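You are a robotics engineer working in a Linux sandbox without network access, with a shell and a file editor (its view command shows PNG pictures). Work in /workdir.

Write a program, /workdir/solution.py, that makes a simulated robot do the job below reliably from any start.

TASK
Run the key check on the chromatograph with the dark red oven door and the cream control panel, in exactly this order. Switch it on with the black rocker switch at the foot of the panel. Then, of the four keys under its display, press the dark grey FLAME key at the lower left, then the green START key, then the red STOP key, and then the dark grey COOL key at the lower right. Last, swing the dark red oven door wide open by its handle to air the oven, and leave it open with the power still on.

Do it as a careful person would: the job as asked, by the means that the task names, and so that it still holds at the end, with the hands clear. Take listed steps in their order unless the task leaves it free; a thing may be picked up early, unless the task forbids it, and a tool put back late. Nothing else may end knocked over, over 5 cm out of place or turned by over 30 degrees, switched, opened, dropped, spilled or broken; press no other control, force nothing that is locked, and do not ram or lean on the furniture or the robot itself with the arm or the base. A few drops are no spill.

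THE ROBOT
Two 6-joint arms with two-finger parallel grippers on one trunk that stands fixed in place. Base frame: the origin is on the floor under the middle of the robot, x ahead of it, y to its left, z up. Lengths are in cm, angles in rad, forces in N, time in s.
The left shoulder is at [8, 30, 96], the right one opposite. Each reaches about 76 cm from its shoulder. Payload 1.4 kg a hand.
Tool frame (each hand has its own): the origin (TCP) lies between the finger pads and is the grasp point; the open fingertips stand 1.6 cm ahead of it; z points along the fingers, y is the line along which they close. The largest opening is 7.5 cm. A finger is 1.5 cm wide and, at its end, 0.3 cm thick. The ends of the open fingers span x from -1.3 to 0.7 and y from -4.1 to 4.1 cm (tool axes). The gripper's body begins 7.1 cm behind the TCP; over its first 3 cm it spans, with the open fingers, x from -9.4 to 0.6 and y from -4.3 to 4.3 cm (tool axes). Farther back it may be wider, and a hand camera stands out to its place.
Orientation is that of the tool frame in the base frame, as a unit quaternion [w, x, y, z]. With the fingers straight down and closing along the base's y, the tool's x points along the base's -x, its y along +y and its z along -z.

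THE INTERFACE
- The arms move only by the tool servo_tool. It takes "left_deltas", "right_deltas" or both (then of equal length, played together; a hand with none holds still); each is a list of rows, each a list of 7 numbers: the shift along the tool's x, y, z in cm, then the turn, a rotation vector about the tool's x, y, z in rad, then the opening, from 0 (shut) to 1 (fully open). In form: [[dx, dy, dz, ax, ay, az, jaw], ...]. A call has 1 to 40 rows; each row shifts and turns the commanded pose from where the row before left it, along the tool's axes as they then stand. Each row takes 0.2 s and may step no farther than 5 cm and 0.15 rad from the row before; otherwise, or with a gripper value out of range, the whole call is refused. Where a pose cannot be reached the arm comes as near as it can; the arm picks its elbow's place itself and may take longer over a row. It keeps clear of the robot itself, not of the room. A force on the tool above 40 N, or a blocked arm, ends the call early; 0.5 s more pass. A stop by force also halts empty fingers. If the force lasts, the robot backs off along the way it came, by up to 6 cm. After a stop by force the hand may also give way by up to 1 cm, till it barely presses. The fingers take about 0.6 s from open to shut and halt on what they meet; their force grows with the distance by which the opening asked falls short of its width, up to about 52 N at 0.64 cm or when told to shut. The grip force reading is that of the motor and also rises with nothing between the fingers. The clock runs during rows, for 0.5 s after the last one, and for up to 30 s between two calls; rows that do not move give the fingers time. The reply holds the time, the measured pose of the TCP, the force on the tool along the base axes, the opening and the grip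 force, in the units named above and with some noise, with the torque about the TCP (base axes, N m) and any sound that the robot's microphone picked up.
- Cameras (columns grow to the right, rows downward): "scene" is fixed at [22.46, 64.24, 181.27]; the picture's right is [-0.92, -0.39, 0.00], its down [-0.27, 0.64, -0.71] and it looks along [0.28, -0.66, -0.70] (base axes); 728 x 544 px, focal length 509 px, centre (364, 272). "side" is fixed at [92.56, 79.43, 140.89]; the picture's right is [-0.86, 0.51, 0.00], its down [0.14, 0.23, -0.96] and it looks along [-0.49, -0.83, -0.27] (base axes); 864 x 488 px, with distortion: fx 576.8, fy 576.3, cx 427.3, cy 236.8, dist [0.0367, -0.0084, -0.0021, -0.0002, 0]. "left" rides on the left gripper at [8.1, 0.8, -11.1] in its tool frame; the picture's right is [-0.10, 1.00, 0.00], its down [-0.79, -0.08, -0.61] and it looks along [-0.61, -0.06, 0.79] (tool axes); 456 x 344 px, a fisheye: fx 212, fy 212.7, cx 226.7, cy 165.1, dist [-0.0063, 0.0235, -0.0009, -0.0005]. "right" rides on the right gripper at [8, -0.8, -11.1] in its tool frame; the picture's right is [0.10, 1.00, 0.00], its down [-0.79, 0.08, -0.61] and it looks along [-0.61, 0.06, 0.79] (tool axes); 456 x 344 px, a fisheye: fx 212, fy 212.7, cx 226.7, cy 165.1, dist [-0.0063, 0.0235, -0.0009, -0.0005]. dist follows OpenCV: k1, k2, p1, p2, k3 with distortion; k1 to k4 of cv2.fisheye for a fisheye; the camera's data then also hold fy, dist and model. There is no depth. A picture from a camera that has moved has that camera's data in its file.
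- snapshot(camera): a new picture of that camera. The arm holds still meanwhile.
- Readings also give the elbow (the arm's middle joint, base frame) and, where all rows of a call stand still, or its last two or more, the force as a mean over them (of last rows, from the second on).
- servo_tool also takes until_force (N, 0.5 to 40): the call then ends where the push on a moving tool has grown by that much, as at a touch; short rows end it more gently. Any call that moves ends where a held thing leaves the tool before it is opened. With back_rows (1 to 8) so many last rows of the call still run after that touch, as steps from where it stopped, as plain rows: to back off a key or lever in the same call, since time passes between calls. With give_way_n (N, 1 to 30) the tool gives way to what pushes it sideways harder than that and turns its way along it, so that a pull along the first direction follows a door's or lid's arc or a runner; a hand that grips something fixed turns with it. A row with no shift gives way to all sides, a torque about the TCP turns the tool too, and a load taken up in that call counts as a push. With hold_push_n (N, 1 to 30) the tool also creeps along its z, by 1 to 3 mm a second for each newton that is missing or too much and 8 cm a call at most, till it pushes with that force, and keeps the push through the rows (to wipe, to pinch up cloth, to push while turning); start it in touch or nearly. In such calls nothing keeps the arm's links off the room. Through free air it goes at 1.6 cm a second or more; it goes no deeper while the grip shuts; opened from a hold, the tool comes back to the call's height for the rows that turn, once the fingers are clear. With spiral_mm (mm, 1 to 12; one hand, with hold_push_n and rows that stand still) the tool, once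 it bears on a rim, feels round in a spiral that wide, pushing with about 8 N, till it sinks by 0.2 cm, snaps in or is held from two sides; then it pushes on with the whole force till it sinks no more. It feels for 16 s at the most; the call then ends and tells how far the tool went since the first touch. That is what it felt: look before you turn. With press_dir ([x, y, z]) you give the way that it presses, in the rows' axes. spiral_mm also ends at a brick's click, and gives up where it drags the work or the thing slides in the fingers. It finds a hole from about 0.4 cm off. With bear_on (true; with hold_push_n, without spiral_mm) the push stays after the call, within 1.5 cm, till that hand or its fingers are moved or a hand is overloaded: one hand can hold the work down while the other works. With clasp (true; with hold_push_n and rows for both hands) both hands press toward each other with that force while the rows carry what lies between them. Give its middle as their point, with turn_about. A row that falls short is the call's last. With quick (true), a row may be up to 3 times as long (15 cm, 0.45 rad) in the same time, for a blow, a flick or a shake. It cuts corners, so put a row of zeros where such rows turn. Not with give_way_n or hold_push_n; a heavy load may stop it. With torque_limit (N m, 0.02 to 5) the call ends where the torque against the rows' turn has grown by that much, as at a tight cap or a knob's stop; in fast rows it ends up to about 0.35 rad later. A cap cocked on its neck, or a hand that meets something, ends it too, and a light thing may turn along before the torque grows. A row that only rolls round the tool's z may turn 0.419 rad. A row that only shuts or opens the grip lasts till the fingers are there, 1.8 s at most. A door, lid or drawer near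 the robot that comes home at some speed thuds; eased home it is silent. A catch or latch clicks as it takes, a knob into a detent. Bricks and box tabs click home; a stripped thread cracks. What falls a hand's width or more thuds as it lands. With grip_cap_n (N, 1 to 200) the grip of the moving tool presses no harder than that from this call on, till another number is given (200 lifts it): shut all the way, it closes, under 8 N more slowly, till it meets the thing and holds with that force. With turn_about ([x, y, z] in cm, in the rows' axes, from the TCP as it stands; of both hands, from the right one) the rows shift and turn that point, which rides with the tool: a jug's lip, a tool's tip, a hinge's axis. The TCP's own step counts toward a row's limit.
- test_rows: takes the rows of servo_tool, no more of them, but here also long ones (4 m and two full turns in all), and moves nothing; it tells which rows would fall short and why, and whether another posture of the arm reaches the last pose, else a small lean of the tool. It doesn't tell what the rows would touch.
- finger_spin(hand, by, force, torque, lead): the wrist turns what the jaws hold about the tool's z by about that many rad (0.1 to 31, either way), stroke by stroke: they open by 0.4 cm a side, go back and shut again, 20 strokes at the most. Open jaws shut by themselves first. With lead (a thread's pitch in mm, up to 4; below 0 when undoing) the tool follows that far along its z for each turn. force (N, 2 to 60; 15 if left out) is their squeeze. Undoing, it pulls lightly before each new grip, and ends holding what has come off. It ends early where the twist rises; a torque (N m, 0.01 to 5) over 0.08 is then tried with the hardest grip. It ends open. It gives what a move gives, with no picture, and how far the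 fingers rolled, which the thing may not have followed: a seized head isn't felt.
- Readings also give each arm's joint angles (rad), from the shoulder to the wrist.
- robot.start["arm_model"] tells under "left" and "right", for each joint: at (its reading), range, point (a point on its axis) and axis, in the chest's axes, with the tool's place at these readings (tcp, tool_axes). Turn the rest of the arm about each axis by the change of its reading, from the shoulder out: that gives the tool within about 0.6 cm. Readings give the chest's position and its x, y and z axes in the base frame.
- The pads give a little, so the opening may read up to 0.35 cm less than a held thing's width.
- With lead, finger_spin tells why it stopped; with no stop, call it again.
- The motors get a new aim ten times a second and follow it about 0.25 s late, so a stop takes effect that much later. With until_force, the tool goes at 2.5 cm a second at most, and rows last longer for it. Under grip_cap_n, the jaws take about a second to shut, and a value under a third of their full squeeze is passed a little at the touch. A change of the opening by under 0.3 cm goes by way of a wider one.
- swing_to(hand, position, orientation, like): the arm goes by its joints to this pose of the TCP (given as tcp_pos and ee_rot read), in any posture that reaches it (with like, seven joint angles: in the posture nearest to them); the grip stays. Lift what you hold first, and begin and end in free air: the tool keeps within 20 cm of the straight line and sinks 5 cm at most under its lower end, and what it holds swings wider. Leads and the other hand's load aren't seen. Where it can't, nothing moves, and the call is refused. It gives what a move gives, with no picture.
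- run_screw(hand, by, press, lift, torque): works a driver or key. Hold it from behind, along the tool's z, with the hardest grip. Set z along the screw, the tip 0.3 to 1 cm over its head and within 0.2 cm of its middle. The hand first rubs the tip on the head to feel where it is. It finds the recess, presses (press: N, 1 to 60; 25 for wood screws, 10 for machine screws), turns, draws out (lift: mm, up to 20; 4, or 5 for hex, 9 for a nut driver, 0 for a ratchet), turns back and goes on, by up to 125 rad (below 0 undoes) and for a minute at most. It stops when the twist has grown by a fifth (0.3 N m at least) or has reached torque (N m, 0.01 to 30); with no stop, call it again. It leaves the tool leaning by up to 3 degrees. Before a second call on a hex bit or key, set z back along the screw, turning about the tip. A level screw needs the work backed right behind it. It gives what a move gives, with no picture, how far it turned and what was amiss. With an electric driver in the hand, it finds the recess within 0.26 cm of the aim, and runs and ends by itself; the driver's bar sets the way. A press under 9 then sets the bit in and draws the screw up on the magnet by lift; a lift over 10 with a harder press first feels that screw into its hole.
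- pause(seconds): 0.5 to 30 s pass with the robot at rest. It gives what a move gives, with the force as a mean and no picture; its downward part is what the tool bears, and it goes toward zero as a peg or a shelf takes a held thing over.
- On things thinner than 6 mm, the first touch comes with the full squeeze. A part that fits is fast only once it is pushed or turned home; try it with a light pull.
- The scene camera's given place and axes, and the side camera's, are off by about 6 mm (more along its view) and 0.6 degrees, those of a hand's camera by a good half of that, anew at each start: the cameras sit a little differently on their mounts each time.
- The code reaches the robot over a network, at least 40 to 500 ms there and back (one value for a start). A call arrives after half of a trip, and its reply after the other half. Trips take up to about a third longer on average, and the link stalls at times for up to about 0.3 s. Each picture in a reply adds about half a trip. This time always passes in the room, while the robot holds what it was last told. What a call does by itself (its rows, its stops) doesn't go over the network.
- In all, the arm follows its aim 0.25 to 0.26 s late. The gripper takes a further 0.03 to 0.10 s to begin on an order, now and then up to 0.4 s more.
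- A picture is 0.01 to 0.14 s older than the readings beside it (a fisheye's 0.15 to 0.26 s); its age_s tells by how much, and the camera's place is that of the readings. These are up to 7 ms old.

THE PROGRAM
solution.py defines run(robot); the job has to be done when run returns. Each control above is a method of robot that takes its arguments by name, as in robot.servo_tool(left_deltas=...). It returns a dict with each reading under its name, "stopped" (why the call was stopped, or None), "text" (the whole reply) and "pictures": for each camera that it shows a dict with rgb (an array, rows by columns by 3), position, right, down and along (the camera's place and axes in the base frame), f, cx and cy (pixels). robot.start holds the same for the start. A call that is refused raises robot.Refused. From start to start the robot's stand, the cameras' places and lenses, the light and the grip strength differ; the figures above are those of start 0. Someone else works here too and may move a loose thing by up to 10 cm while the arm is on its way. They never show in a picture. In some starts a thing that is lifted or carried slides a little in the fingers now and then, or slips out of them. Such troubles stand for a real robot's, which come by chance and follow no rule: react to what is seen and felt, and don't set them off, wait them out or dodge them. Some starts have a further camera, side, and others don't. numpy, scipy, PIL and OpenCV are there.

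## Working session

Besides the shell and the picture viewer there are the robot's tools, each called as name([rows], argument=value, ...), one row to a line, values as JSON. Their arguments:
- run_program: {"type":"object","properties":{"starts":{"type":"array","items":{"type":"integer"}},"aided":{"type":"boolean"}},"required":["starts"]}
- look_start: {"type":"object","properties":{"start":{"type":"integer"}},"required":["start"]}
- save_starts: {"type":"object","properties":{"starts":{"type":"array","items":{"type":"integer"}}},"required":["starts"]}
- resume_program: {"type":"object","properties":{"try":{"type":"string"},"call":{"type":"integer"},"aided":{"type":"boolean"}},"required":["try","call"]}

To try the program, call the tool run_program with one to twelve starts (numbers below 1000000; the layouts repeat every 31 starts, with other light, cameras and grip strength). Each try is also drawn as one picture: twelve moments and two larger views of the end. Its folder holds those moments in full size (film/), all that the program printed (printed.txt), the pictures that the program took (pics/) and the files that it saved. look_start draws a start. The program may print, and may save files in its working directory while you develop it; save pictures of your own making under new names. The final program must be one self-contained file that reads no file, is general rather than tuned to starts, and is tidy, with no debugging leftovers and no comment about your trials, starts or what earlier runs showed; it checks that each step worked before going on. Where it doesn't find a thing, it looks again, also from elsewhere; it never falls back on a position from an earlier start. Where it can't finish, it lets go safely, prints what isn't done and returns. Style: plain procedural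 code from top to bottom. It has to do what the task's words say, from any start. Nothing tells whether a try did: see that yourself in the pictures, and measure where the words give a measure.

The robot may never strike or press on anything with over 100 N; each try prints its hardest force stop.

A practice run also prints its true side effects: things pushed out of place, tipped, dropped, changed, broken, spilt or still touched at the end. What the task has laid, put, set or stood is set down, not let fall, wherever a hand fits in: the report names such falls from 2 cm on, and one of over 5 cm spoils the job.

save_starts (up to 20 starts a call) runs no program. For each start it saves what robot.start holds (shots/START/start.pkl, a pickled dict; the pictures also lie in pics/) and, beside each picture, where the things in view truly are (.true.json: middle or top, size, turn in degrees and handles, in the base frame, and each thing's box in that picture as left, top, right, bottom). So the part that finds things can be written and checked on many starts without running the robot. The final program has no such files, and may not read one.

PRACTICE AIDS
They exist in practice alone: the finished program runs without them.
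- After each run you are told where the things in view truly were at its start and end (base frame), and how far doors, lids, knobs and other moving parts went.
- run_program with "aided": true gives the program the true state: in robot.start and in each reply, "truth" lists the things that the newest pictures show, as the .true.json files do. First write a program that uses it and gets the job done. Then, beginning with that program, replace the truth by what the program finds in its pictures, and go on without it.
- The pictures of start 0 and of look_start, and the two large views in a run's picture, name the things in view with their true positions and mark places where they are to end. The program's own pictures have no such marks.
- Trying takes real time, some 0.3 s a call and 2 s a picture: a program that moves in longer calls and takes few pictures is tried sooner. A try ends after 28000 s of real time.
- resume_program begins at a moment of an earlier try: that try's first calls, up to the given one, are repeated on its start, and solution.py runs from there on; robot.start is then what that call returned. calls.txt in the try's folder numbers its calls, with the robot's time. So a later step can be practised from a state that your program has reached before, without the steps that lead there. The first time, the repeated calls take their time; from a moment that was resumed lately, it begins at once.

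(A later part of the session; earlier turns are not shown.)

run_program(starts=[123457,234570,345678,456789,567895,678899,789028,890121])

```text
start 123457: the program ran to its end; ended at 215 s after 119 calls; force stops 0; side effects: none; picture: runs/028_start123457/film.png
truly, at the start (base frame, cm): flame chromatograph power switch middle [59.7, -14.6, 94.2], turned to -0.0 degrees (shut 0.0, open 20.0); flame chromatograph flame key middle [61.4, -13.1, 118.7], slid to -0.0 (shut 0.0, open 0.2); flame chromatograph start key middle [61.4, -13.1, 121.7], slid to -0.0 (shut 0.0, open 0.2); flame chromatograph stop key middle [58.2, -16.2, 121.7], slid to -0.0 (shut 0.0, open 0.2); flame chromatograph cool key middle [58.2, -16.2, 118.7], slid to -0.0 (shut 0.0, open 0.2); flame chromatograph oven door middle [80.6, 3.3, 110.6], turned to 0.0 degrees (shut 0.0, open 105.0); autosampler vial middle [59.9, -34.3, 89.7], turned -135.0 degrees; autosampler vial middle [59.7, -37.5, 89.7], turned -135.0 degrees; vial rack middle [62.9, -36.1, 88.5], turned -138.0 degrees; autosampler vial middle [62.7, -40.7, 89.7], turned -135.0 degrees; bench paper middle [64.8, -40.5, 87.5], its own corners [[62.6, -29.1, 87.5], [53.7, -37.1, 87.6], [67.1, -52.0, 87.5], [76.0, -43.9, 87.5]], 100% lying open; mouse mat middle [35.1, -72.6, 87.6], turned -135.0 degrees
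truly, at the end (base frame, cm): flame chromatograph power switch middle [59.7, -14.6, 94.4], turned to 20.0 degrees (shut 0.0, open 20.0); flame chromatograph flame key middle [61.4, -13.1, 118.7], slid to -0.0 (shut 0.0, open 0.2); flame chromatograph start key middle [61.4, -13.1, 121.7], slid to -0.0 (shut 0.0, open 0.2); flame chromatograph stop key middle [58.2, -16.2, 121.7], slid to -0.0 (shut 0.0, open 0.2); flame chromatograph cool key middle [58.2, -16.2, 118.7], slid to -0.0 (shut 0.0, open 0.2); flame chromatograph oven door middle [79.6, 33.5, 110.6], turned to 95.2 degrees (shut 0.0, open 105.0); autosampler vial middle [63.2, -31.4, 89.7], turned -135.0 degrees; autosampler vial middle [59.9, -34.3, 89.7], turned -135.0 degrees; autosampler vial middle [59.7, -37.5, 89.7], turned -135.0 degrees; vial rack middle [62.9, -36.1, 88.5], turned -138.0 degrees; autosampler vial middle [64.5, -36.1, 89.7], turned -135.0 degrees; autosampler vial middle [67.6, -36.3, 89.7], turned -135.0 degrees; autosampler vial middle [64.3, -39.2, 89.7], turned -135.0 degrees; autosampler vial middle [62.7, -40.7, 89.7], turned -135.0 degrees; bench paper middle [64.8, -40.5, 87.5], its own corners [[62.6, -29.1, 87.5], [53.7, -37.1, 87.6], [67.1, -52.0, 87.5], [76.0, -43.9, 87.5]], 100% lying open
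truly, parts that move: flame chromatograph power switch turns from 0 (shut) to 20 (open) degrees: -0 at the start, -0 to 20 on the way, 20 at the end; flame chromatograph flame key slides from 0 (shut) to 2 (open) mm: -0 at the start, -0 to 2 on the way, -0 at the end; flame chromatograph start key slides from 0 (shut) to 2 (open) mm: -0 at the start, -0 to 2 on the way, -0 at the end; flame chromatograph stop key slides from 0 (shut) to 2 (open) mm: -0 at the start, -0 to 2 on the way, -0 at the end; flame chromatograph cool key slides from 0 (shut) to 2 (open) mm: -0 at the start, -0 to 2 on the way, -0 at the end; flame chromatograph oven door turns from 0 (shut) to 105 (open) degrees: 0 at the start, 0 to 95.2 on the way, 95.2 at the end; spares upper drawer slides from 0 (shut) to 360 (open) mm: 0 at the start, 0 to 0 on the way, 0 at the end; spares lower drawer slides from 0 (shut) to 360 (open) mm: 0 at the start, 0 to 0 on the way, 0 at the end
Key check done: the power is on and the oven door stands open at about 94 degrees.

start 234570: the program ran to its end; ended at 236 s after 134 calls; force stops 0; side effects: none; picture: runs/028_start234570/film.png
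truly, at the start (base frame, cm): flame chromatograph power switch middle [66.8, -21.6, 94.2], turned to -0.0 degrees (shut 0.0, open 20.0); flame chromatograph flame key middle [68.4, -20.2, 118.7], slid to -0.0 (shut 0.0, open 0.2); flame chromatograph start key middle [68.4, -20.2, 121.7], slid to -0.0 (shut 0.0, open 0.2); flame chromatograph stop key middle [65.3, -23.3, 121.7], slid to -0.0 (shut 0.0, open 0.2); flame chromatograph cool key middle [65.3, -23.3, 118.7], slid to -0.0 (shut 0.0, open 0.2); flame chromatograph oven door middle [87.6, -3.8, 110.6], turned to 0.0 degrees (shut 0.0, open 105.0); autosampler vial middle [66.8, -44.5, 89.7], turned -135.0 degrees; vial rack middle [70.0, -43.1, 88.5], turned -138.0 degrees; autosampler vial middle [71.6, -43.2, 89.7], turned -135.0 degrees; autosampler vial middle [69.8, -47.8, 89.7], turned -135.0 degrees; autosampler vial middle [71.4, -46.3, 89.7], turned -135.0 degrees; bench paper middle [71.9, -47.6, 87.5], its own corners [[69.7, -36.1, 87.5], [60.8, -44.2, 87.6], [74.1, -59.0, 87.5], [83.1, -51.0, 87.5]], 100% lying open; autosampler vial middle [74.7, -43.4, 89.7], turned -135.0 degrees; spares upper drawer middle [79.8, -31.9, 73.4], slid to 0.0 (shut 0.0, open 36.0)
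truly, at the end (base frame, cm): flame chromatograph power switch middle [66.8, -21.6, 94.4], turned to 20.0 degrees (shut 0.0, open 20.0); flame chromatograph flame key middle [68.4, -20.2, 118.7], slid to -0.0 (shut 0.0, open 0.2); flame chromatograph start key middle [68.4, -20.2, 121.7], slid to -0.0 (shut 0.0, open 0.2); flame chromatograph stop key middle [65.3, -23.3, 121.7], slid to -0.0 (shut 0.0, open 0.2); flame chromatograph cool key middle [65.3, -23.3, 118.7], slid to -0.0 (shut 0.0, open 0.2); flame chromatograph oven door middle [85.7, 25.4, 110.6], turned to 91.3 degrees (shut 0.0, open 105.0); autosampler vial middle [67.0, -41.4, 89.7], turned -135.0 degrees; autosampler vial middle [70.2, -38.5, 89.7], turned -135.0 degrees; autosampler vial middle [66.8, -44.5, 89.7], turned -135.0 degrees; vial rack middle [70.0, -43.1, 88.5], turned -138.0 degrees; autosampler vial middle [71.6, -43.2, 89.7], turned -135.0 degrees; autosampler vial middle [71.4, -46.3, 89.7], turned -135.0 degrees; autosampler vial middle [74.7, -43.4, 89.7], turned -135.0 degrees; autosampler vial middle [69.8, -47.8, 89.7], turned -135.0 degrees; bench paper middle [71.9, -47.6, 87.5], its own corners [[69.7, -36.1, 87.5], [60.8, -44.2, 87.6], [74.1, -59.0, 87.5], [83.1, -51.0, 87.5]], 100% lying open
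truly, parts that move: flame chromatograph power switch turns from 0 (shut) to 20 (open) degrees: -0 at the start, -0 to 20 on the way, 20 at the end; flame chromatograph flame key slides from 0 (shut) to 2 (open) mm: -0 at the start, -0 to 2 on the way, -0 at the end; flame chromatograph start key slides from 0 (shut) to 2 (open) mm: -0 at the start, -0 to 2 on the way, -0 at the end; flame chromatograph stop key slides from 0 (shut) to 2 (open) mm: -0 at the start, -0 to 2 on the way, -0 at the end; flame chromatograph cool key slides from 0 (shut) to 2 (open) mm: -0 at the start, -0 to 2 on the way, -0 at the end; flame chromatograph oven door turns from 0 (shut) to 105 (open) degrees: 0 at the start, 0 to 91.3 on the way, 91.3 at the end; spares upper drawer slides from 0 (shut) to 360 (open) mm: 0 at the start, 0 to 0 on the way, 0 at the end; spares lower drawer slides from 0 (shut) to 360 (open) mm: 0 at the start, 0 to 0 on the way, 0 at the end
Key check done: the power is on and the oven door stands open at about 90 degrees.

start 345678: the program ran to its end; ended at 225 s after 132 calls; force stops 0; side effects: none; picture: runs/028_start345678/film.png
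truly, at the start (base frame, cm): flame chromatograph power switch middle [63.2, -18.1, 94.2], turned to -0.0 degrees (shut 0.0, open 20.0); flame chromatograph flame key middle [64.9, -16.7, 118.7], slid to -0.0 (shut 0.0, open 0.2); flame chromatograph start key middle [64.9, -16.7, 121.7], slid to -0.0 (shut 0.0, open 0.2); flame chromatograph stop key middle [61.8, -19.8, 121.7], slid to -0.0 (shut 0.0, open 0.2); flame chromatograph cool key middle [61.8, -19.8, 118.7], slid to -0.0 (shut 0.0, open 0.2); flame chromatograph oven door middle [84.1, -0.3, 110.6], turned to 0.0 degrees (shut 0.0, open 105.0); autosampler vial middle [63.4, -37.9, 89.7], turned -135.0 degrees; autosampler vial middle [63.3, -41.0, 89.7], turned -135.0 degrees; vial rack middle [66.5, -39.6, 88.5], turned -138.0 degrees; autosampler vial middle [68.0, -39.7, 89.7], turned -135.0 degrees; autosampler vial middle [66.2, -44.3, 89.7], turned -135.0 degrees; autosampler vial middle [67.9, -42.8, 89.7], turned -135.0 degrees; bench paper middle [68.4, -44.1, 87.5], its own corners [[66.1, -32.6, 87.5], [57.2, -40.6, 87.6], [70.6, -55.5, 87.5], [79.5, -47.5, 87.5]], 100% lying open; spares upper drawer middle [76.3, -28.4, 73.4], slid to 0.0 (shut 0.0, open 36.0)
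truly, at the end (base frame, cm): flame chromatograph power switch middle [63.2, -18.1, 94.4], turned to 20.0 degrees (shut 0.0, open 20.0); flame chromatograph flame key middle [64.9, -16.7, 118.7], slid to -0.0 (shut 0.0, open 0.2); flame chromatograph start key middle [64.9, -16.7, 121.7], slid to -0.0 (shut 0.0, open 0.2); flame chromatograph stop key middle [61.8, -19.8, 121.7], slid to -0.0 (shut 0.0, open 0.2); flame chromatograph cool key middle [61.8, -19.8, 118.7], slid to -0.0 (shut 0.0, open 0.2); flame chromatograph oven door middle [82.3, 29.1, 110.6], turned to 91.7 degrees (shut 0.0, open 105.0); autosampler vial middle [63.4, -37.9, 89.7], turned -135.0 degrees; autosampler vial middle [66.7, -34.9, 89.7], turned -135.0 degrees; autosampler vial middle [63.3, -41.0, 89.7], turned -135.0 degrees; vial rack middle [66.5, -39.6, 88.5], turned -138.0 degrees; autosampler vial middle [68.0, -39.7, 89.7], turned -135.0 degrees; autosampler vial middle [67.9, -42.8, 89.7], turned -135.0 degrees; autosampler vial middle [71.1, -39.8, 89.7], turned -135.0 degrees; autosampler vial middle [66.2, -44.3, 89.7], turned -135.0 degrees; bench paper middle [68.4, -44.1, 87.5], its own corners [[66.1, -32.6, 87.5], [57.2, -40.6, 87.6], [70.6, -55.5, 87.5], [79.5, -47.5, 87.5]], 100% lying open
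truly, parts that move: flame chromatograph power switch turns from 0 (shut) to 20 (open) degrees: -0 at the start, -0 to 20 on the way, 20 at the end; flame chromatograph flame key slides from 0 (shut) to 2 (open) mm: -0 at the start, -0 to 2 on the way, -0 at the end; flame chromatograph start key slides from 0 (shut) to 2 (open) mm: -0 at the start, -0 to 2 on the way, -0 at the end; flame chromatograph stop key slides from 0 (shut) to 2 (open) mm: -0 at the start, -0 to 2 on the way, -0 at the end; flame chromatograph cool key slides from 0 (shut) to 2 (open) mm: -0 at the start, -0 to 2 on the way, -0 at the end; flame chromatograph oven door turns from 0 (shut) to 105 (open) degrees: 0 at the start, 0 to 91.7 on the way, 91.7 at the end; spares upper drawer slides from 0 (shut) to 360 (open) mm: 0 at the start, 0 to 0 on the way, 0 at the end; spares lower drawer slides from 0 (shut) to 360 (open) mm: 0 at the start, 0 to 0 on the way, 0 at the end
Key check done: the power is on and the oven door stands open at about 90 degrees.

start 456789: the program ran to its end; ended at 241 s after 123 calls; force stops 0; side effects: none; picture: runs/028_start456789/film.png
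truly, at the start (base frame, cm): flame chromatograph power switch middle [59.7, -14.6, 94.2], turned to -0.0 degrees (shut 0.0, open 20.0); flame chromatograph flame key middle [61.4, -13.1, 118.7], slid to -0.0 (shut 0.0, open 0.2); flame chromatograph start key middle [61.4, -13.1, 121.7], slid to -0.0 (shut 0.0, open 0.2); flame chromatograph stop key middle [58.2, -16.2, 121.7], slid to -0.0 (shut 0.0, open 0.2); flame chromatograph cool key middle [58.2, -16.2, 118.7], slid to -0.0 (shut 0.0, open 0.2); flame chromatograph oven door middle [80.6, 3.3, 110.6], turned to 0.0 degrees (shut 0.0, open 105.0); autosampler vial middle [59.9, -34.3, 89.7], turned -135.0 degrees; autosampler vial middle [59.7, -37.5, 89.7], turned -135.0 degrees; vial rack middle [62.9, -36.1, 88.5], turned -138.0 degrees; autosampler vial middle [62.7, -40.7, 89.7], turned -135.0 degrees; autosampler vial middle [64.3, -39.2, 89.7], turned -135.0 degrees; bench paper middle [64.8, -40.5, 87.5], its own corners [[62.6, -29.1, 87.5], [53.7, -37.1, 87.6], [67.1, -52.0, 87.5], [76.0, -43.9, 87.5]], 100% lying open; mouse mat middle [35.1, -72.6, 87.6], turned -135.0 degrees; spares upper drawer middle [72.8, -24.8, 73.4], slid to 0.0 (shut 0.0, open 36.0)
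truly, at the end (base frame, cm): flame chromatograph power switch middle [59.7, -14.6, 94.4], turned to 20.0 degrees (shut 0.0, open 20.0); flame chromatograph flame key middle [61.4, -13.1, 118.7], slid to -0.0 (shut 0.0, open 0.2); flame chromatograph start key middle [61.4, -13.1, 121.7], slid to -0.0 (shut 0.0, open 0.2); flame chromatograph stop key middle [58.2, -16.2, 121.7], slid to -0.0 (shut 0.0, open 0.2); flame chromatograph cool key middle [58.2, -16.2, 118.7], slid to -0.0 (shut 0.0, open 0.2); flame chromatograph oven door middle [79.5, 33.4, 110.6], turned to 94.6 degrees (shut 0.0, open 105.0); autosampler vial middle [63.2, -31.4, 89.7], turned -135.0 degrees; autosampler vial middle [59.9, -34.3, 89.7], turned -135.0 degrees; autosampler vial middle [59.7, -37.5, 89.7], turned -135.0 degrees; vial rack middle [62.9, -36.1, 88.5], turned -138.0 degrees; autosampler vial middle [64.5, -36.1, 89.7], turned -135.0 degrees; autosampler vial middle [67.6, -36.3, 89.7], turned -135.0 degrees; autosampler vial middle [64.3, -39.2, 89.7], turned -135.0 degrees; autosampler vial middle [62.7, -40.7, 89.7], turned -135.0 degrees; bench paper middle [64.8, -40.5, 87.5], its own corners [[62.6, -29.1, 87.5], [53.7, -37.1, 87.6], [67.1, -52.0, 87.5], [76.0, -43.9, 87.5]], 100% lying open
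truly, parts that move: flame chromatograph power switch turns from 0 (shut) to 20 (open) degrees: -0 at the start, -0 to 20 on the way, 20 at the end; flame chromatograph flame key slides from 0 (shut) to 2 (open) mm: -0 at the start, -0 to 2 on the way, -0 at the end; flame chromatograph start key slides from 0 (shut) to 2 (open) mm: -0 at the start, -0 to 2 on the way, -0 at the end; flame chromatograph stop key slides from 0 (shut) to 2 (open) mm: -0 at the start, -0 to 2 on the way, -0 at the end; flame chromatograph cool key slides from 0 (shut) to 2 (open) mm: -0 at the start, -0 to 2 on the way, -0 at the end; flame chromatograph oven door turns from 0 (shut) to 105 (open) degrees: 0 at the start, 0 to 94.6 on the way, 94.6 at the end; spares upper drawer slides from 0 (shut) to 360 (open) mm: 0 at the start, 0 to 0 on the way, 0 at the end; spares lower drawer slides from 0 (shut) to 360 (open) mm: 0 at the start, 0 to 0 on the way, 0 at the end
Key check done: the power is on and the oven door stands open at about 94 degrees.

start 567895: the program ran to its end; ended at 264 s after 129 calls; force stops 0; side effects: none; picture: runs/028_start567895/film.png
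truly, at the start (base frame, cm): flame chromatograph power switch middle [59.7, -21.6, 94.2], turned to -0.0 degrees (shut 0.0, open 20.0); flame chromatograph flame key middle [61.4, -20.2, 118.7], slid to -0.0 (shut 0.0, open 0.2); flame chromatograph start key middle [61.4, -20.2, 121.7], slid to -0.0 (shut 0.0, open 0.2); flame chromatograph stop key middle [58.2, -23.3, 121.7], slid to -0.0 (shut 0.0, open 0.2); flame chromatograph cool key middle [58.2, -23.3, 118.7], slid to -0.0 (shut 0.0, open 0.2); flame chromatograph oven door middle [80.6, -3.8, 110.6], turned to 0.0 degrees (shut 0.0, open 105.0); autosampler vial middle [59.9, -41.4, 89.7], turned -135.0 degrees; autosampler vial middle [59.7, -44.5, 89.7], turned -135.0 degrees; autosampler vial middle [63.2, -38.5, 89.7], turned -135.0 degrees; vial rack middle [62.9, -43.1, 88.5], turned -138.0 degrees; autosampler vial middle [64.5, -43.2, 89.7], turned -135.0 degrees; autosampler vial middle [62.7, -47.8, 89.7], turned -135.0 degrees; autosampler vial middle [64.3, -46.3, 89.7], turned -135.0 degrees; bench paper middle [64.8, -47.6, 87.5], its own corners [[62.6, -36.1, 87.5], [53.7, -44.2, 87.6], [67.1, -59.0, 87.5], [76.0, -51.0, 87.5]], 100% lying open; autosampler vial middle [67.6, -43.4, 89.7], turned -135.0 degrees; spares upper drawer middle [72.8, -31.9, 73.4], slid to 0.0 (shut 0.0, open 36.0)
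truly, at the end (base frame, cm): flame chromatograph power switch middle [59.7, -21.6, 94.4], turned to 20.0 degrees (shut 0.0, open 20.0); flame chromatograph flame key middle [61.4, -20.2, 118.7], slid to -0.0 (shut 0.0, open 0.2); flame chromatograph start key middle [61.4, -20.2, 121.7], slid to -0.0 (shut 0.0, open 0.2); flame chromatograph stop key middle [58.2, -23.3, 121.7], slid to -0.0 (shut 0.0, open 0.2); flame chromatograph cool key middle [58.2, -23.3, 118.7], slid to -0.0 (shut 0.0, open 0.2); flame chromatograph oven door middle [80.4, 27.2, 110.6], turned to 98.3 degrees (shut 0.0, open 105.0); autosampler vial middle [63.2, -38.5, 89.7], turned -135.0 degrees; autosampler vial middle [59.9, -41.4, 89.7], turned -135.0 degrees; autosampler vial middle [59.7, -44.5, 89.7], turned -135.0 degrees; vial rack middle [62.9, -43.1, 88.5], turned -138.0 degrees; autosampler vial middle [64.5, -43.2, 89.7], turned -135.0 degrees; autosampler vial middle [67.6, -43.4, 89.7], turned -135.0 degrees; autosampler vial middle [64.3, -46.3, 89.7], turned -135.0 degrees; autosampler vial middle [62.7, -47.8, 89.7], turned -135.0 degrees; bench paper middle [64.8, -47.6, 87.5], its own corners [[62.6, -36.1, 87.5], [53.7, -44.2, 87.6], [67.1, -59.0, 87.5], [76.0, -51.0, 87.5]], 100% lying open
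truly, parts that move: flame chromatograph power switch turns from 0 (shut) to 20 (open) degrees: -0 at the start, -0 to 20 on the way, 20 at the end; flame chromatograph flame key slides from 0 (shut) to 2 (open) mm: -0 at the start, -0 to 2 on the way, -0 at the end; flame chromatograph start key slides from 0 (shut) to 2 (open) mm: -0 at the start, -0 to 2 on the way, -0 at the end; flame chromatograph stop key slides from 0 (shut) to 2 (open) mm: -0 at the start, -0 to 2 on the way, -0 at the end; flame chromatograph cool key slides from 0 (shut) to 2 (open) mm: -0 at the start, -0 to 2 on the way, -0 at the end; flame chromatograph oven door turns from 0 (shut) to 105 (open) degrees: 0 at the start, 0 to 98.3 on the way, 98.3 at the end; spares upper drawer slides from 0 (shut) to 360 (open) mm: 0 at the start, 0 to 0 on the way, 0 at the end; spares lower drawer slides from 0 (shut) to 360 (open) mm: 0 at the start, 0 to 0 on the way, 0 at the end
Key check done: the power is on and the oven door stands open at about 97 degrees.

start 678899: the program ran to its end; ended at 253 s after 138 calls; force stops 0; side effects: none; picture: runs/028_start678899/film.png
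truly, at the start (base frame, cm): flame chromatograph power switch middle [66.8, -21.6, 94.2], turned to -0.0 degrees (shut 0.0, open 20.0); flame chromatograph flame key middle [68.4, -20.2, 118.7], slid to -0.0 (shut 0.0, open 0.2); flame chromatograph start key middle [68.4, -20.2, 121.7], slid to -0.0 (shut 0.0, open 0.2); flame chromatograph stop key middle [65.3, -23.3, 121.7], slid to -0.0 (shut 0.0, open 0.2); flame chromatograph cool key middle [65.3, -23.3, 118.7], slid to -0.0 (shut 0.0, open 0.2); flame chromatograph oven door middle [87.6, -3.8, 110.6], turned to 0.0 degrees (shut 0.0, open 105.0); autosampler vial middle [67.0, -41.4, 89.7], turned -135.0 degrees; autosampler vial middle [66.8, -44.5, 89.7], turned -135.0 degrees; vial rack middle [70.0, -43.1, 88.5], turned -138.0 degrees; autosampler vial middle [71.6, -43.2, 89.7], turned -135.0 degrees; autosampler vial middle [69.8, -47.8, 89.7], turned -135.0 degrees; autosampler vial middle [71.4, -46.3, 89.7], turned -135.0 degrees; bench paper middle [71.9, -47.6, 87.5], its own corners [[69.7, -36.1, 87.5], [60.8, -44.2, 87.6], [74.1, -59.0, 87.5], [83.1, -51.0, 87.5]], 100% lying open; autosampler vial middle [74.7, -43.4, 89.7], turned -135.0 degrees; spares upper drawer middle [79.8, -31.9, 73.4], slid to 0.0 (shut 0.0, open 36.0)
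truly, at the end (base frame, cm): flame chromatograph power switch middle [66.8, -21.6, 94.4], turned to 20.0 degrees (shut 0.0, open 20.0); flame chromatograph flame key middle [68.4, -20.2, 118.7], slid to -0.0 (shut 0.0, open 0.2); flame chromatograph start key middle [68.4, -20.2, 121.7], slid to -0.0 (shut 0.0, open 0.2); flame chromatograph stop key middle [65.3, -23.3, 121.7], slid to -0.0 (shut 0.0, open 0.2); flame chromatograph cool key middle [65.3, -23.3, 118.7], slid to -0.0 (shut 0.0, open 0.2); flame chromatograph oven door middle [85.2, 24.9, 110.6], turned to 89.2 degrees (shut 0.0, open 105.0); autosampler vial middle [70.2, -38.5, 89.7], turned -135.0 degrees; autosampler vial middle [67.0, -41.4, 89.7], turned -135.0 degrees; autosampler vial middle [66.8, -44.5, 89.7], turned -135.0 degrees; vial rack middle [70.0, -43.1, 88.5], turned -138.0 degrees; autosampler vial middle [71.6, -43.2, 89.7], turned -135.0 degrees; autosampler vial middle [74.7, -43.4, 89.7], turned -135.0 degrees; autosampler vial middle [71.4, -46.3, 89.7], turned -135.0 degrees; autosampler vial middle [69.8, -47.8, 89.7], turned -135.0 degrees; bench paper middle [71.9, -47.6, 87.5], its own corners [[69.7, -36.1, 87.5], [60.8, -44.2, 87.6], [74.1, -59.0, 87.5], [83.1, -51.0, 87.5]], 100% lying open
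truly, parts that move: flame chromatograph power switch turns from 0 (shut) to 20 (open) degrees: -0 at the start, -0 to 20 on the way, 20 at the end; flame chromatograph flame key slides from 0 (shut) to 2 (open) mm: -0 at the start, -0 to 2 on the way, -0 at the end; flame chromatograph start key slides from 0 (shut) to 2 (open) mm: -0 at the start, -0 to 2 on the way, -0 at the end; flame chromatograph stop key slides from 0 (shut) to 2 (open) mm: -0 at the start, -0 to 2 on the way, -0 at the end; flame chromatograph cool key slides from 0 (shut) to 2 (open) mm: -0 at the start, -0 to 2 on the way, -0 at the end; flame chromatograph oven door turns from 0 (shut) to 105 (open) degrees: 0 at the start, 0 to 89.2 on the way, 89.2 at the end; spares upper drawer slides from 0 (shut) to 360 (open) mm: 0 at the start, 0 to 0 on the way, 0 at the end; spares lower drawer slides from 0 (shut) to 360 (open) mm: 0 at the start, 0 to 0 on the way, 0 at the end
Key check done: the power is on and the oven door stands open at about 88 degrees.

start 789028: the program ran to its end; ended at 250 s after 128 calls; force stops 0; side effects: none; picture: runs/028_start789028/film.png
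truly, at the start (base frame, cm): flame chromatograph power switch middle [63.2, -18.1, 94.2], turned to -0.0 degrees (shut 0.0, open 20.0); flame chromatograph flame key middle [64.9, -16.7, 118.7], slid to -0.0 (shut 0.0, open 0.2); flame chromatograph start key middle [64.9, -16.7, 121.7], slid to -0.0 (shut 0.0, open 0.2); flame chromatograph stop key middle [61.8, -19.8, 121.7], slid to -0.0 (shut 0.0, open 0.2); flame chromatograph cool key middle [61.8, -19.8, 118.7], slid to -0.0 (shut 0.0, open 0.2); flame chromatograph oven door middle [84.1, -0.3, 110.6], turned to 0.0 degrees (shut 0.0, open 105.0); autosampler vial middle [63.4, -37.9, 89.7], turned -135.0 degrees; autosampler vial middle [63.3, -41.0, 89.7], turned -135.0 degrees; vial rack middle [66.5, -39.6, 88.5], turned -138.0 degrees; autosampler vial middle [66.2, -44.3, 89.7], turned -135.0 degrees; autosampler vial middle [67.9, -42.8, 89.7], turned -135.0 degrees; bench paper middle [68.4, -44.1, 87.5], its own corners [[66.1, -32.6, 87.5], [57.2, -40.6, 87.6], [70.6, -55.5, 87.5], [79.5, -47.5, 87.5]], 100% lying open; spares upper drawer middle [76.3, -28.4, 73.4], slid to 0.0 (shut 0.0, open 36.0)
truly, at the end (base frame, cm): flame chromatograph power switch middle [63.2, -18.1, 94.4], turned to 20.0 degrees (shut 0.0, open 20.0); flame chromatograph flame key middle [64.9, -16.7, 118.7], slid to -0.0 (shut 0.0, open 0.2); flame chromatograph start key middle [64.9, -16.7, 121.7], slid to -0.0 (shut 0.0, open 0.2); flame chromatograph stop key middle [61.8, -19.8, 121.7], slid to -0.0 (shut 0.0, open 0.2); flame chromatograph cool key middle [61.8, -19.8, 118.7], slid to -0.0 (shut 0.0, open 0.2); flame chromatograph oven door middle [82.8, 29.6, 110.6], turned to 93.7 degrees (shut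 0.0, open 105.0); autosampler vial middle [63.4, -37.9, 89.7], turned -135.0 degrees; autosampler vial middle [66.7, -34.9, 89.7], turned -135.0 degrees; autosampler vial middle [63.3, -41.0, 89.7], turned -135.0 degrees; vial rack middle [66.5, -39.6, 88.5], turned -138.0 degrees; autosampler vial middle [68.0, -39.7, 89.7], turned -135.0 degrees; autosampler vial middle [67.9, -42.8, 89.7], turned -135.0 degrees; autosampler vial middle [71.1, -39.8, 89.7], turned -135.0 degrees; autosampler vial middle [66.2, -44.3, 89.7], turned -135.0 degrees; bench paper middle [68.4, -44.1, 87.5], its own corners [[66.1, -32.6, 87.5], [57.2, -40.6, 87.6], [70.6, -55.5, 87.5], [79.5, -47.5, 87.5]], 100% lying open
truly, parts that move: flame chromatograph power switch turns from 0 (shut) to 20 (open) degrees: -0 at the start, -0 to 20 on the way, 20 at the end; flame chromatograph flame key slides from 0 (shut) to 2 (open) mm: -0 at the start, -0 to 2 on the way, -0 at the end; flame chromatograph start key slides from 0 (shut) to 2 (open) mm: -0 at the start, -0 to 2 on the way, -0 at the end; flame chromatograph stop key slides from 0 (shut) to 2 (open) mm: -0 at the start, -0 to 2 on the way, -0 at the end; flame chromatograph cool key slides from 0 (shut) to 2 (open) mm: -0 at the start, -0 to 2 on the way, -0 at the end; flame chromatograph oven door turns from 0 (shut) to 105 (open) degrees: 0 at the start, 0 to 93.7 on the way, 93.7 at the end; spares upper drawer slides from 0 (shut) to 360 (open) mm: 0 at the start, 0 to 0 on the way, 0 at the end; spares lower drawer slides from 0 (shut) to 360 (open) mm: 0 at the start, 0 to 0 on the way, 0 at the end
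Key check done: the power is on and the oven door stands open at about 93 degrees.

start 890121: the program ran to its end; ended at 283 s after 138 calls; force stops 0; side effects: none; picture: runs/028_start890121/film.png
truly, at the start (base frame, cm): flame chromatograph power switch middle [66.8, -21.6, 94.2], turned to -0.0 degrees (shut 0.0, open 20.0); flame chromatograph flame key middle [68.4, -20.2, 118.7], slid to -0.0 (shut 0.0, open 0.2); flame chromatograph start key middle [68.4, -20.2, 121.7], slid to -0.0 (shut 0.0, open 0.2); flame chromatograph stop key middle [65.3, -23.3, 121.7], slid to -0.0 (shut 0.0, open 0.2); flame chromatograph cool key middle [65.3, -23.3, 118.7], slid to -0.0 (shut 0.0, open 0.2); flame chromatograph oven door middle [87.6, -3.8, 110.6], turned to 0.0 degrees (shut 0.0, open 105.0); autosampler vial middle [66.8, -44.5, 89.7], turned -135.0 degrees; vial rack middle [70.0, -43.1, 88.5], turned -138.0 degrees; autosampler vial middle [69.8, -47.8, 89.7], turned -135.0 degrees; autosampler vial middle [71.4, -46.3, 89.7], turned -135.0 degrees; bench paper middle [71.9, -47.6, 87.5], its own corners [[69.7, -36.1, 87.5], [60.8, -44.2, 87.6], [74.1, -59.0, 87.5], [83.1, -51.0, 87.5]], 100% lying open; spares upper drawer middle [79.8, -31.9, 73.4], slid to 0.0 (shut 0.0, open 36.0)
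truly, at the end (base frame, cm): flame chromatograph power switch middle [66.8, -21.6, 94.4], turned to 20.0 degrees (shut 0.0, open 20.0); flame chromatograph flame key middle [68.4, -20.2, 118.7], slid to -0.0 (shut 0.0, open 0.2); flame chromatograph start key middle [68.4, -20.2, 121.7], slid to -0.0 (shut 0.0, open 0.2); flame chromatograph stop key middle [65.3, -23.3, 121.7], slid to -0.0 (shut 0.0, open 0.2); flame chromatograph cool key middle [65.3, -23.3, 118.7], slid to -0.0 (shut 0.0, open 0.2); flame chromatograph oven door middle [85.7, 25.4, 110.6], turned to 91.2 degrees (shut 0.0, open 105.0); autosampler vial middle [67.0, -41.4, 89.7], turned -135.0 degrees; autosampler vial middle [70.2, -38.5, 89.7], turned -135.0 degrees; autosampler vial middle [66.8, -44.5, 89.7], turned -135.0 degrees; vial rack middle [70.0, -43.1, 88.5], turned -138.0 degrees; autosampler vial middle [71.6, -43.2, 89.7], turned -135.0 degrees; autosampler vial middle [71.4, -46.3, 89.7], turned -135.0 degrees; autosampler vial middle [69.8, -47.8, 89.7], turned -135.0 degrees; autosampler vial middle [74.7, -43.4, 89.7], turned -135.0 degrees; bench paper middle [71.9, -47.6, 87.5], its own corners [[69.7, -36.1, 87.5], [60.8, -44.2, 87.6], [74.1, -59.0, 87.5], [83.1, -51.0, 87.5]], 100% lying open
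truly, parts that move: flame chromatograph power switch turns from 0 (shut) to 20 (open) degrees: -0 at the start, -0 to 20 on the way, 20 at the end; flame chromatograph flame key slides from 0 (shut) to 2 (open) mm: -0 at the start, -0 to 2 on the way, -0 at the end; flame chromatograph start key slides from 0 (shut) to 2 (open) mm: -0 at the start, -0 to 2 on the way, -0 at the end; flame chromatograph stop key slides from 0 (shut) to 2 (open) mm: -0 at the start, -0 to 2 on the way, -0 at the end; flame chromatograph cool key slides from 0 (shut) to 2 (open) mm: -0 at the start, -0 to 2 on the way, -0 at the end; flame chromatograph oven door turns from 0 (shut) to 105 (open) degrees: 0 at the start, 0 to 91.2 on the way, 91.2 at the end; spares upper drawer slides from 0 (shut) to 360 (open) mm: 0 at the start, 0 to 0 on the way, 0 at the end; spares lower drawer slides from 0 (shut) to 360 (open) mm: 0 at the start, 0 to 0 on the way, 0 at the end
Key check done: the power is on and the oven door stands open at about 90 degrees.
```

```bash
cd /workdir/dev; python3 t26.py 028 | tr '\n' ' '; echo; cd ..; md5sum solution.py; for d in runs/028_*; do echo -n "$(cmp -s $d/solution.py solution.py && echo same) scene=$(ls $d/pics | grep -c 'scene.png') side=$(ls $d/pics | grep -c 'side.png'); "; done; python3 - <<'E'
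import cv2,glob,numpy as np
ims=[]
for d in sorted(glob.glob('/workdir/runs/028_*')):
    im=cv2.imread(d+'/film.png');ims.append(im[400:600,960:1280])
a=cv2.imread('/tmp/a.png');a=cv2.resize(a,(1280,440),interpolation=cv2.INTER_AREA)
cv2.imwrite('/tmp/b.png',np.vstack([a]+[np.hstack(ims[k:k+4]) for k in (0,4)]))
E
```

```text
tart123457 6 tart234570 6 tart345678 6 tart456789 6 tart567895 6 tart678899 6 tart789028 6 tart890121 6 
63f49629669da0fa52e0abf5f20a0c40  solution.py
same scene=4 side=1; same scene=4 side=1; same scene=4 side=1; same scene=4 side=1; same scene=4 side=1; same scene=4 side=1; same scene=4 side=1; same scene=4 side=1; 
```

View /tmp/b.png

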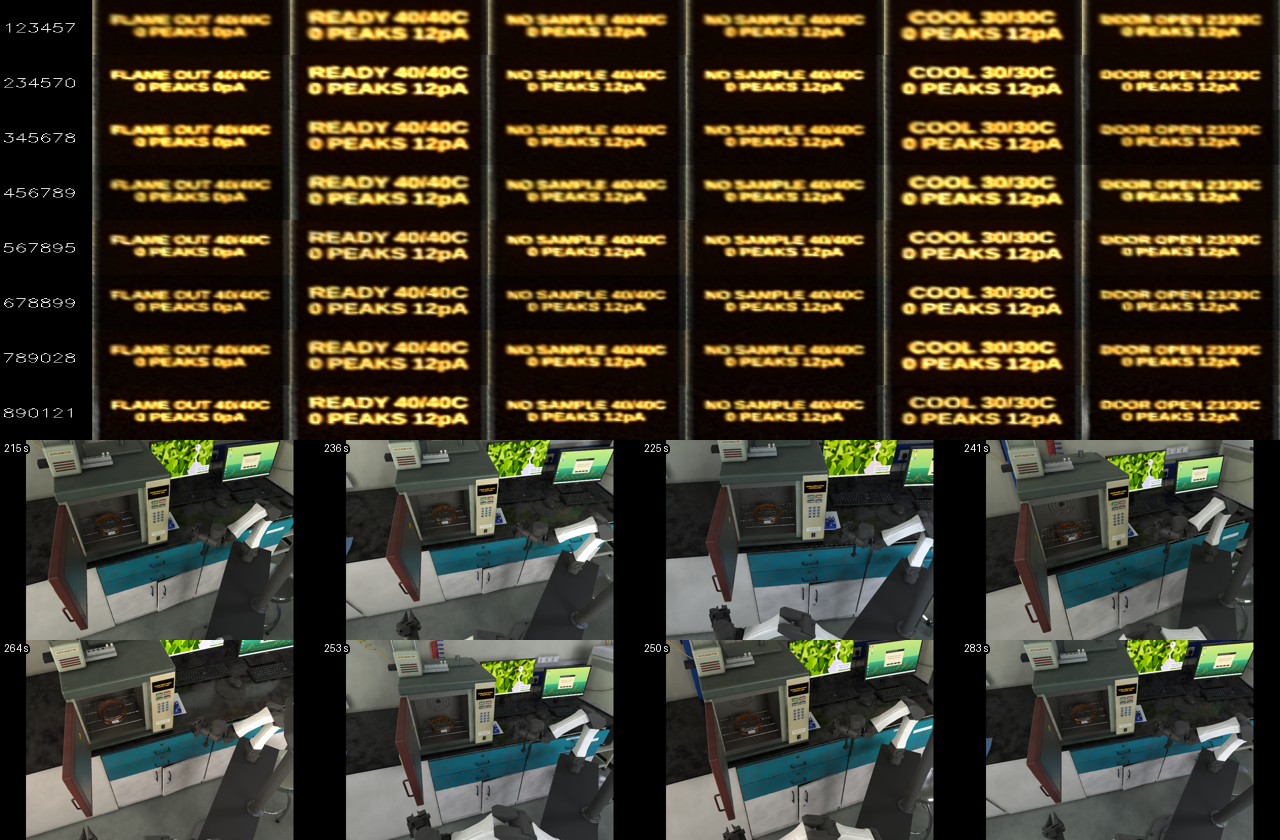

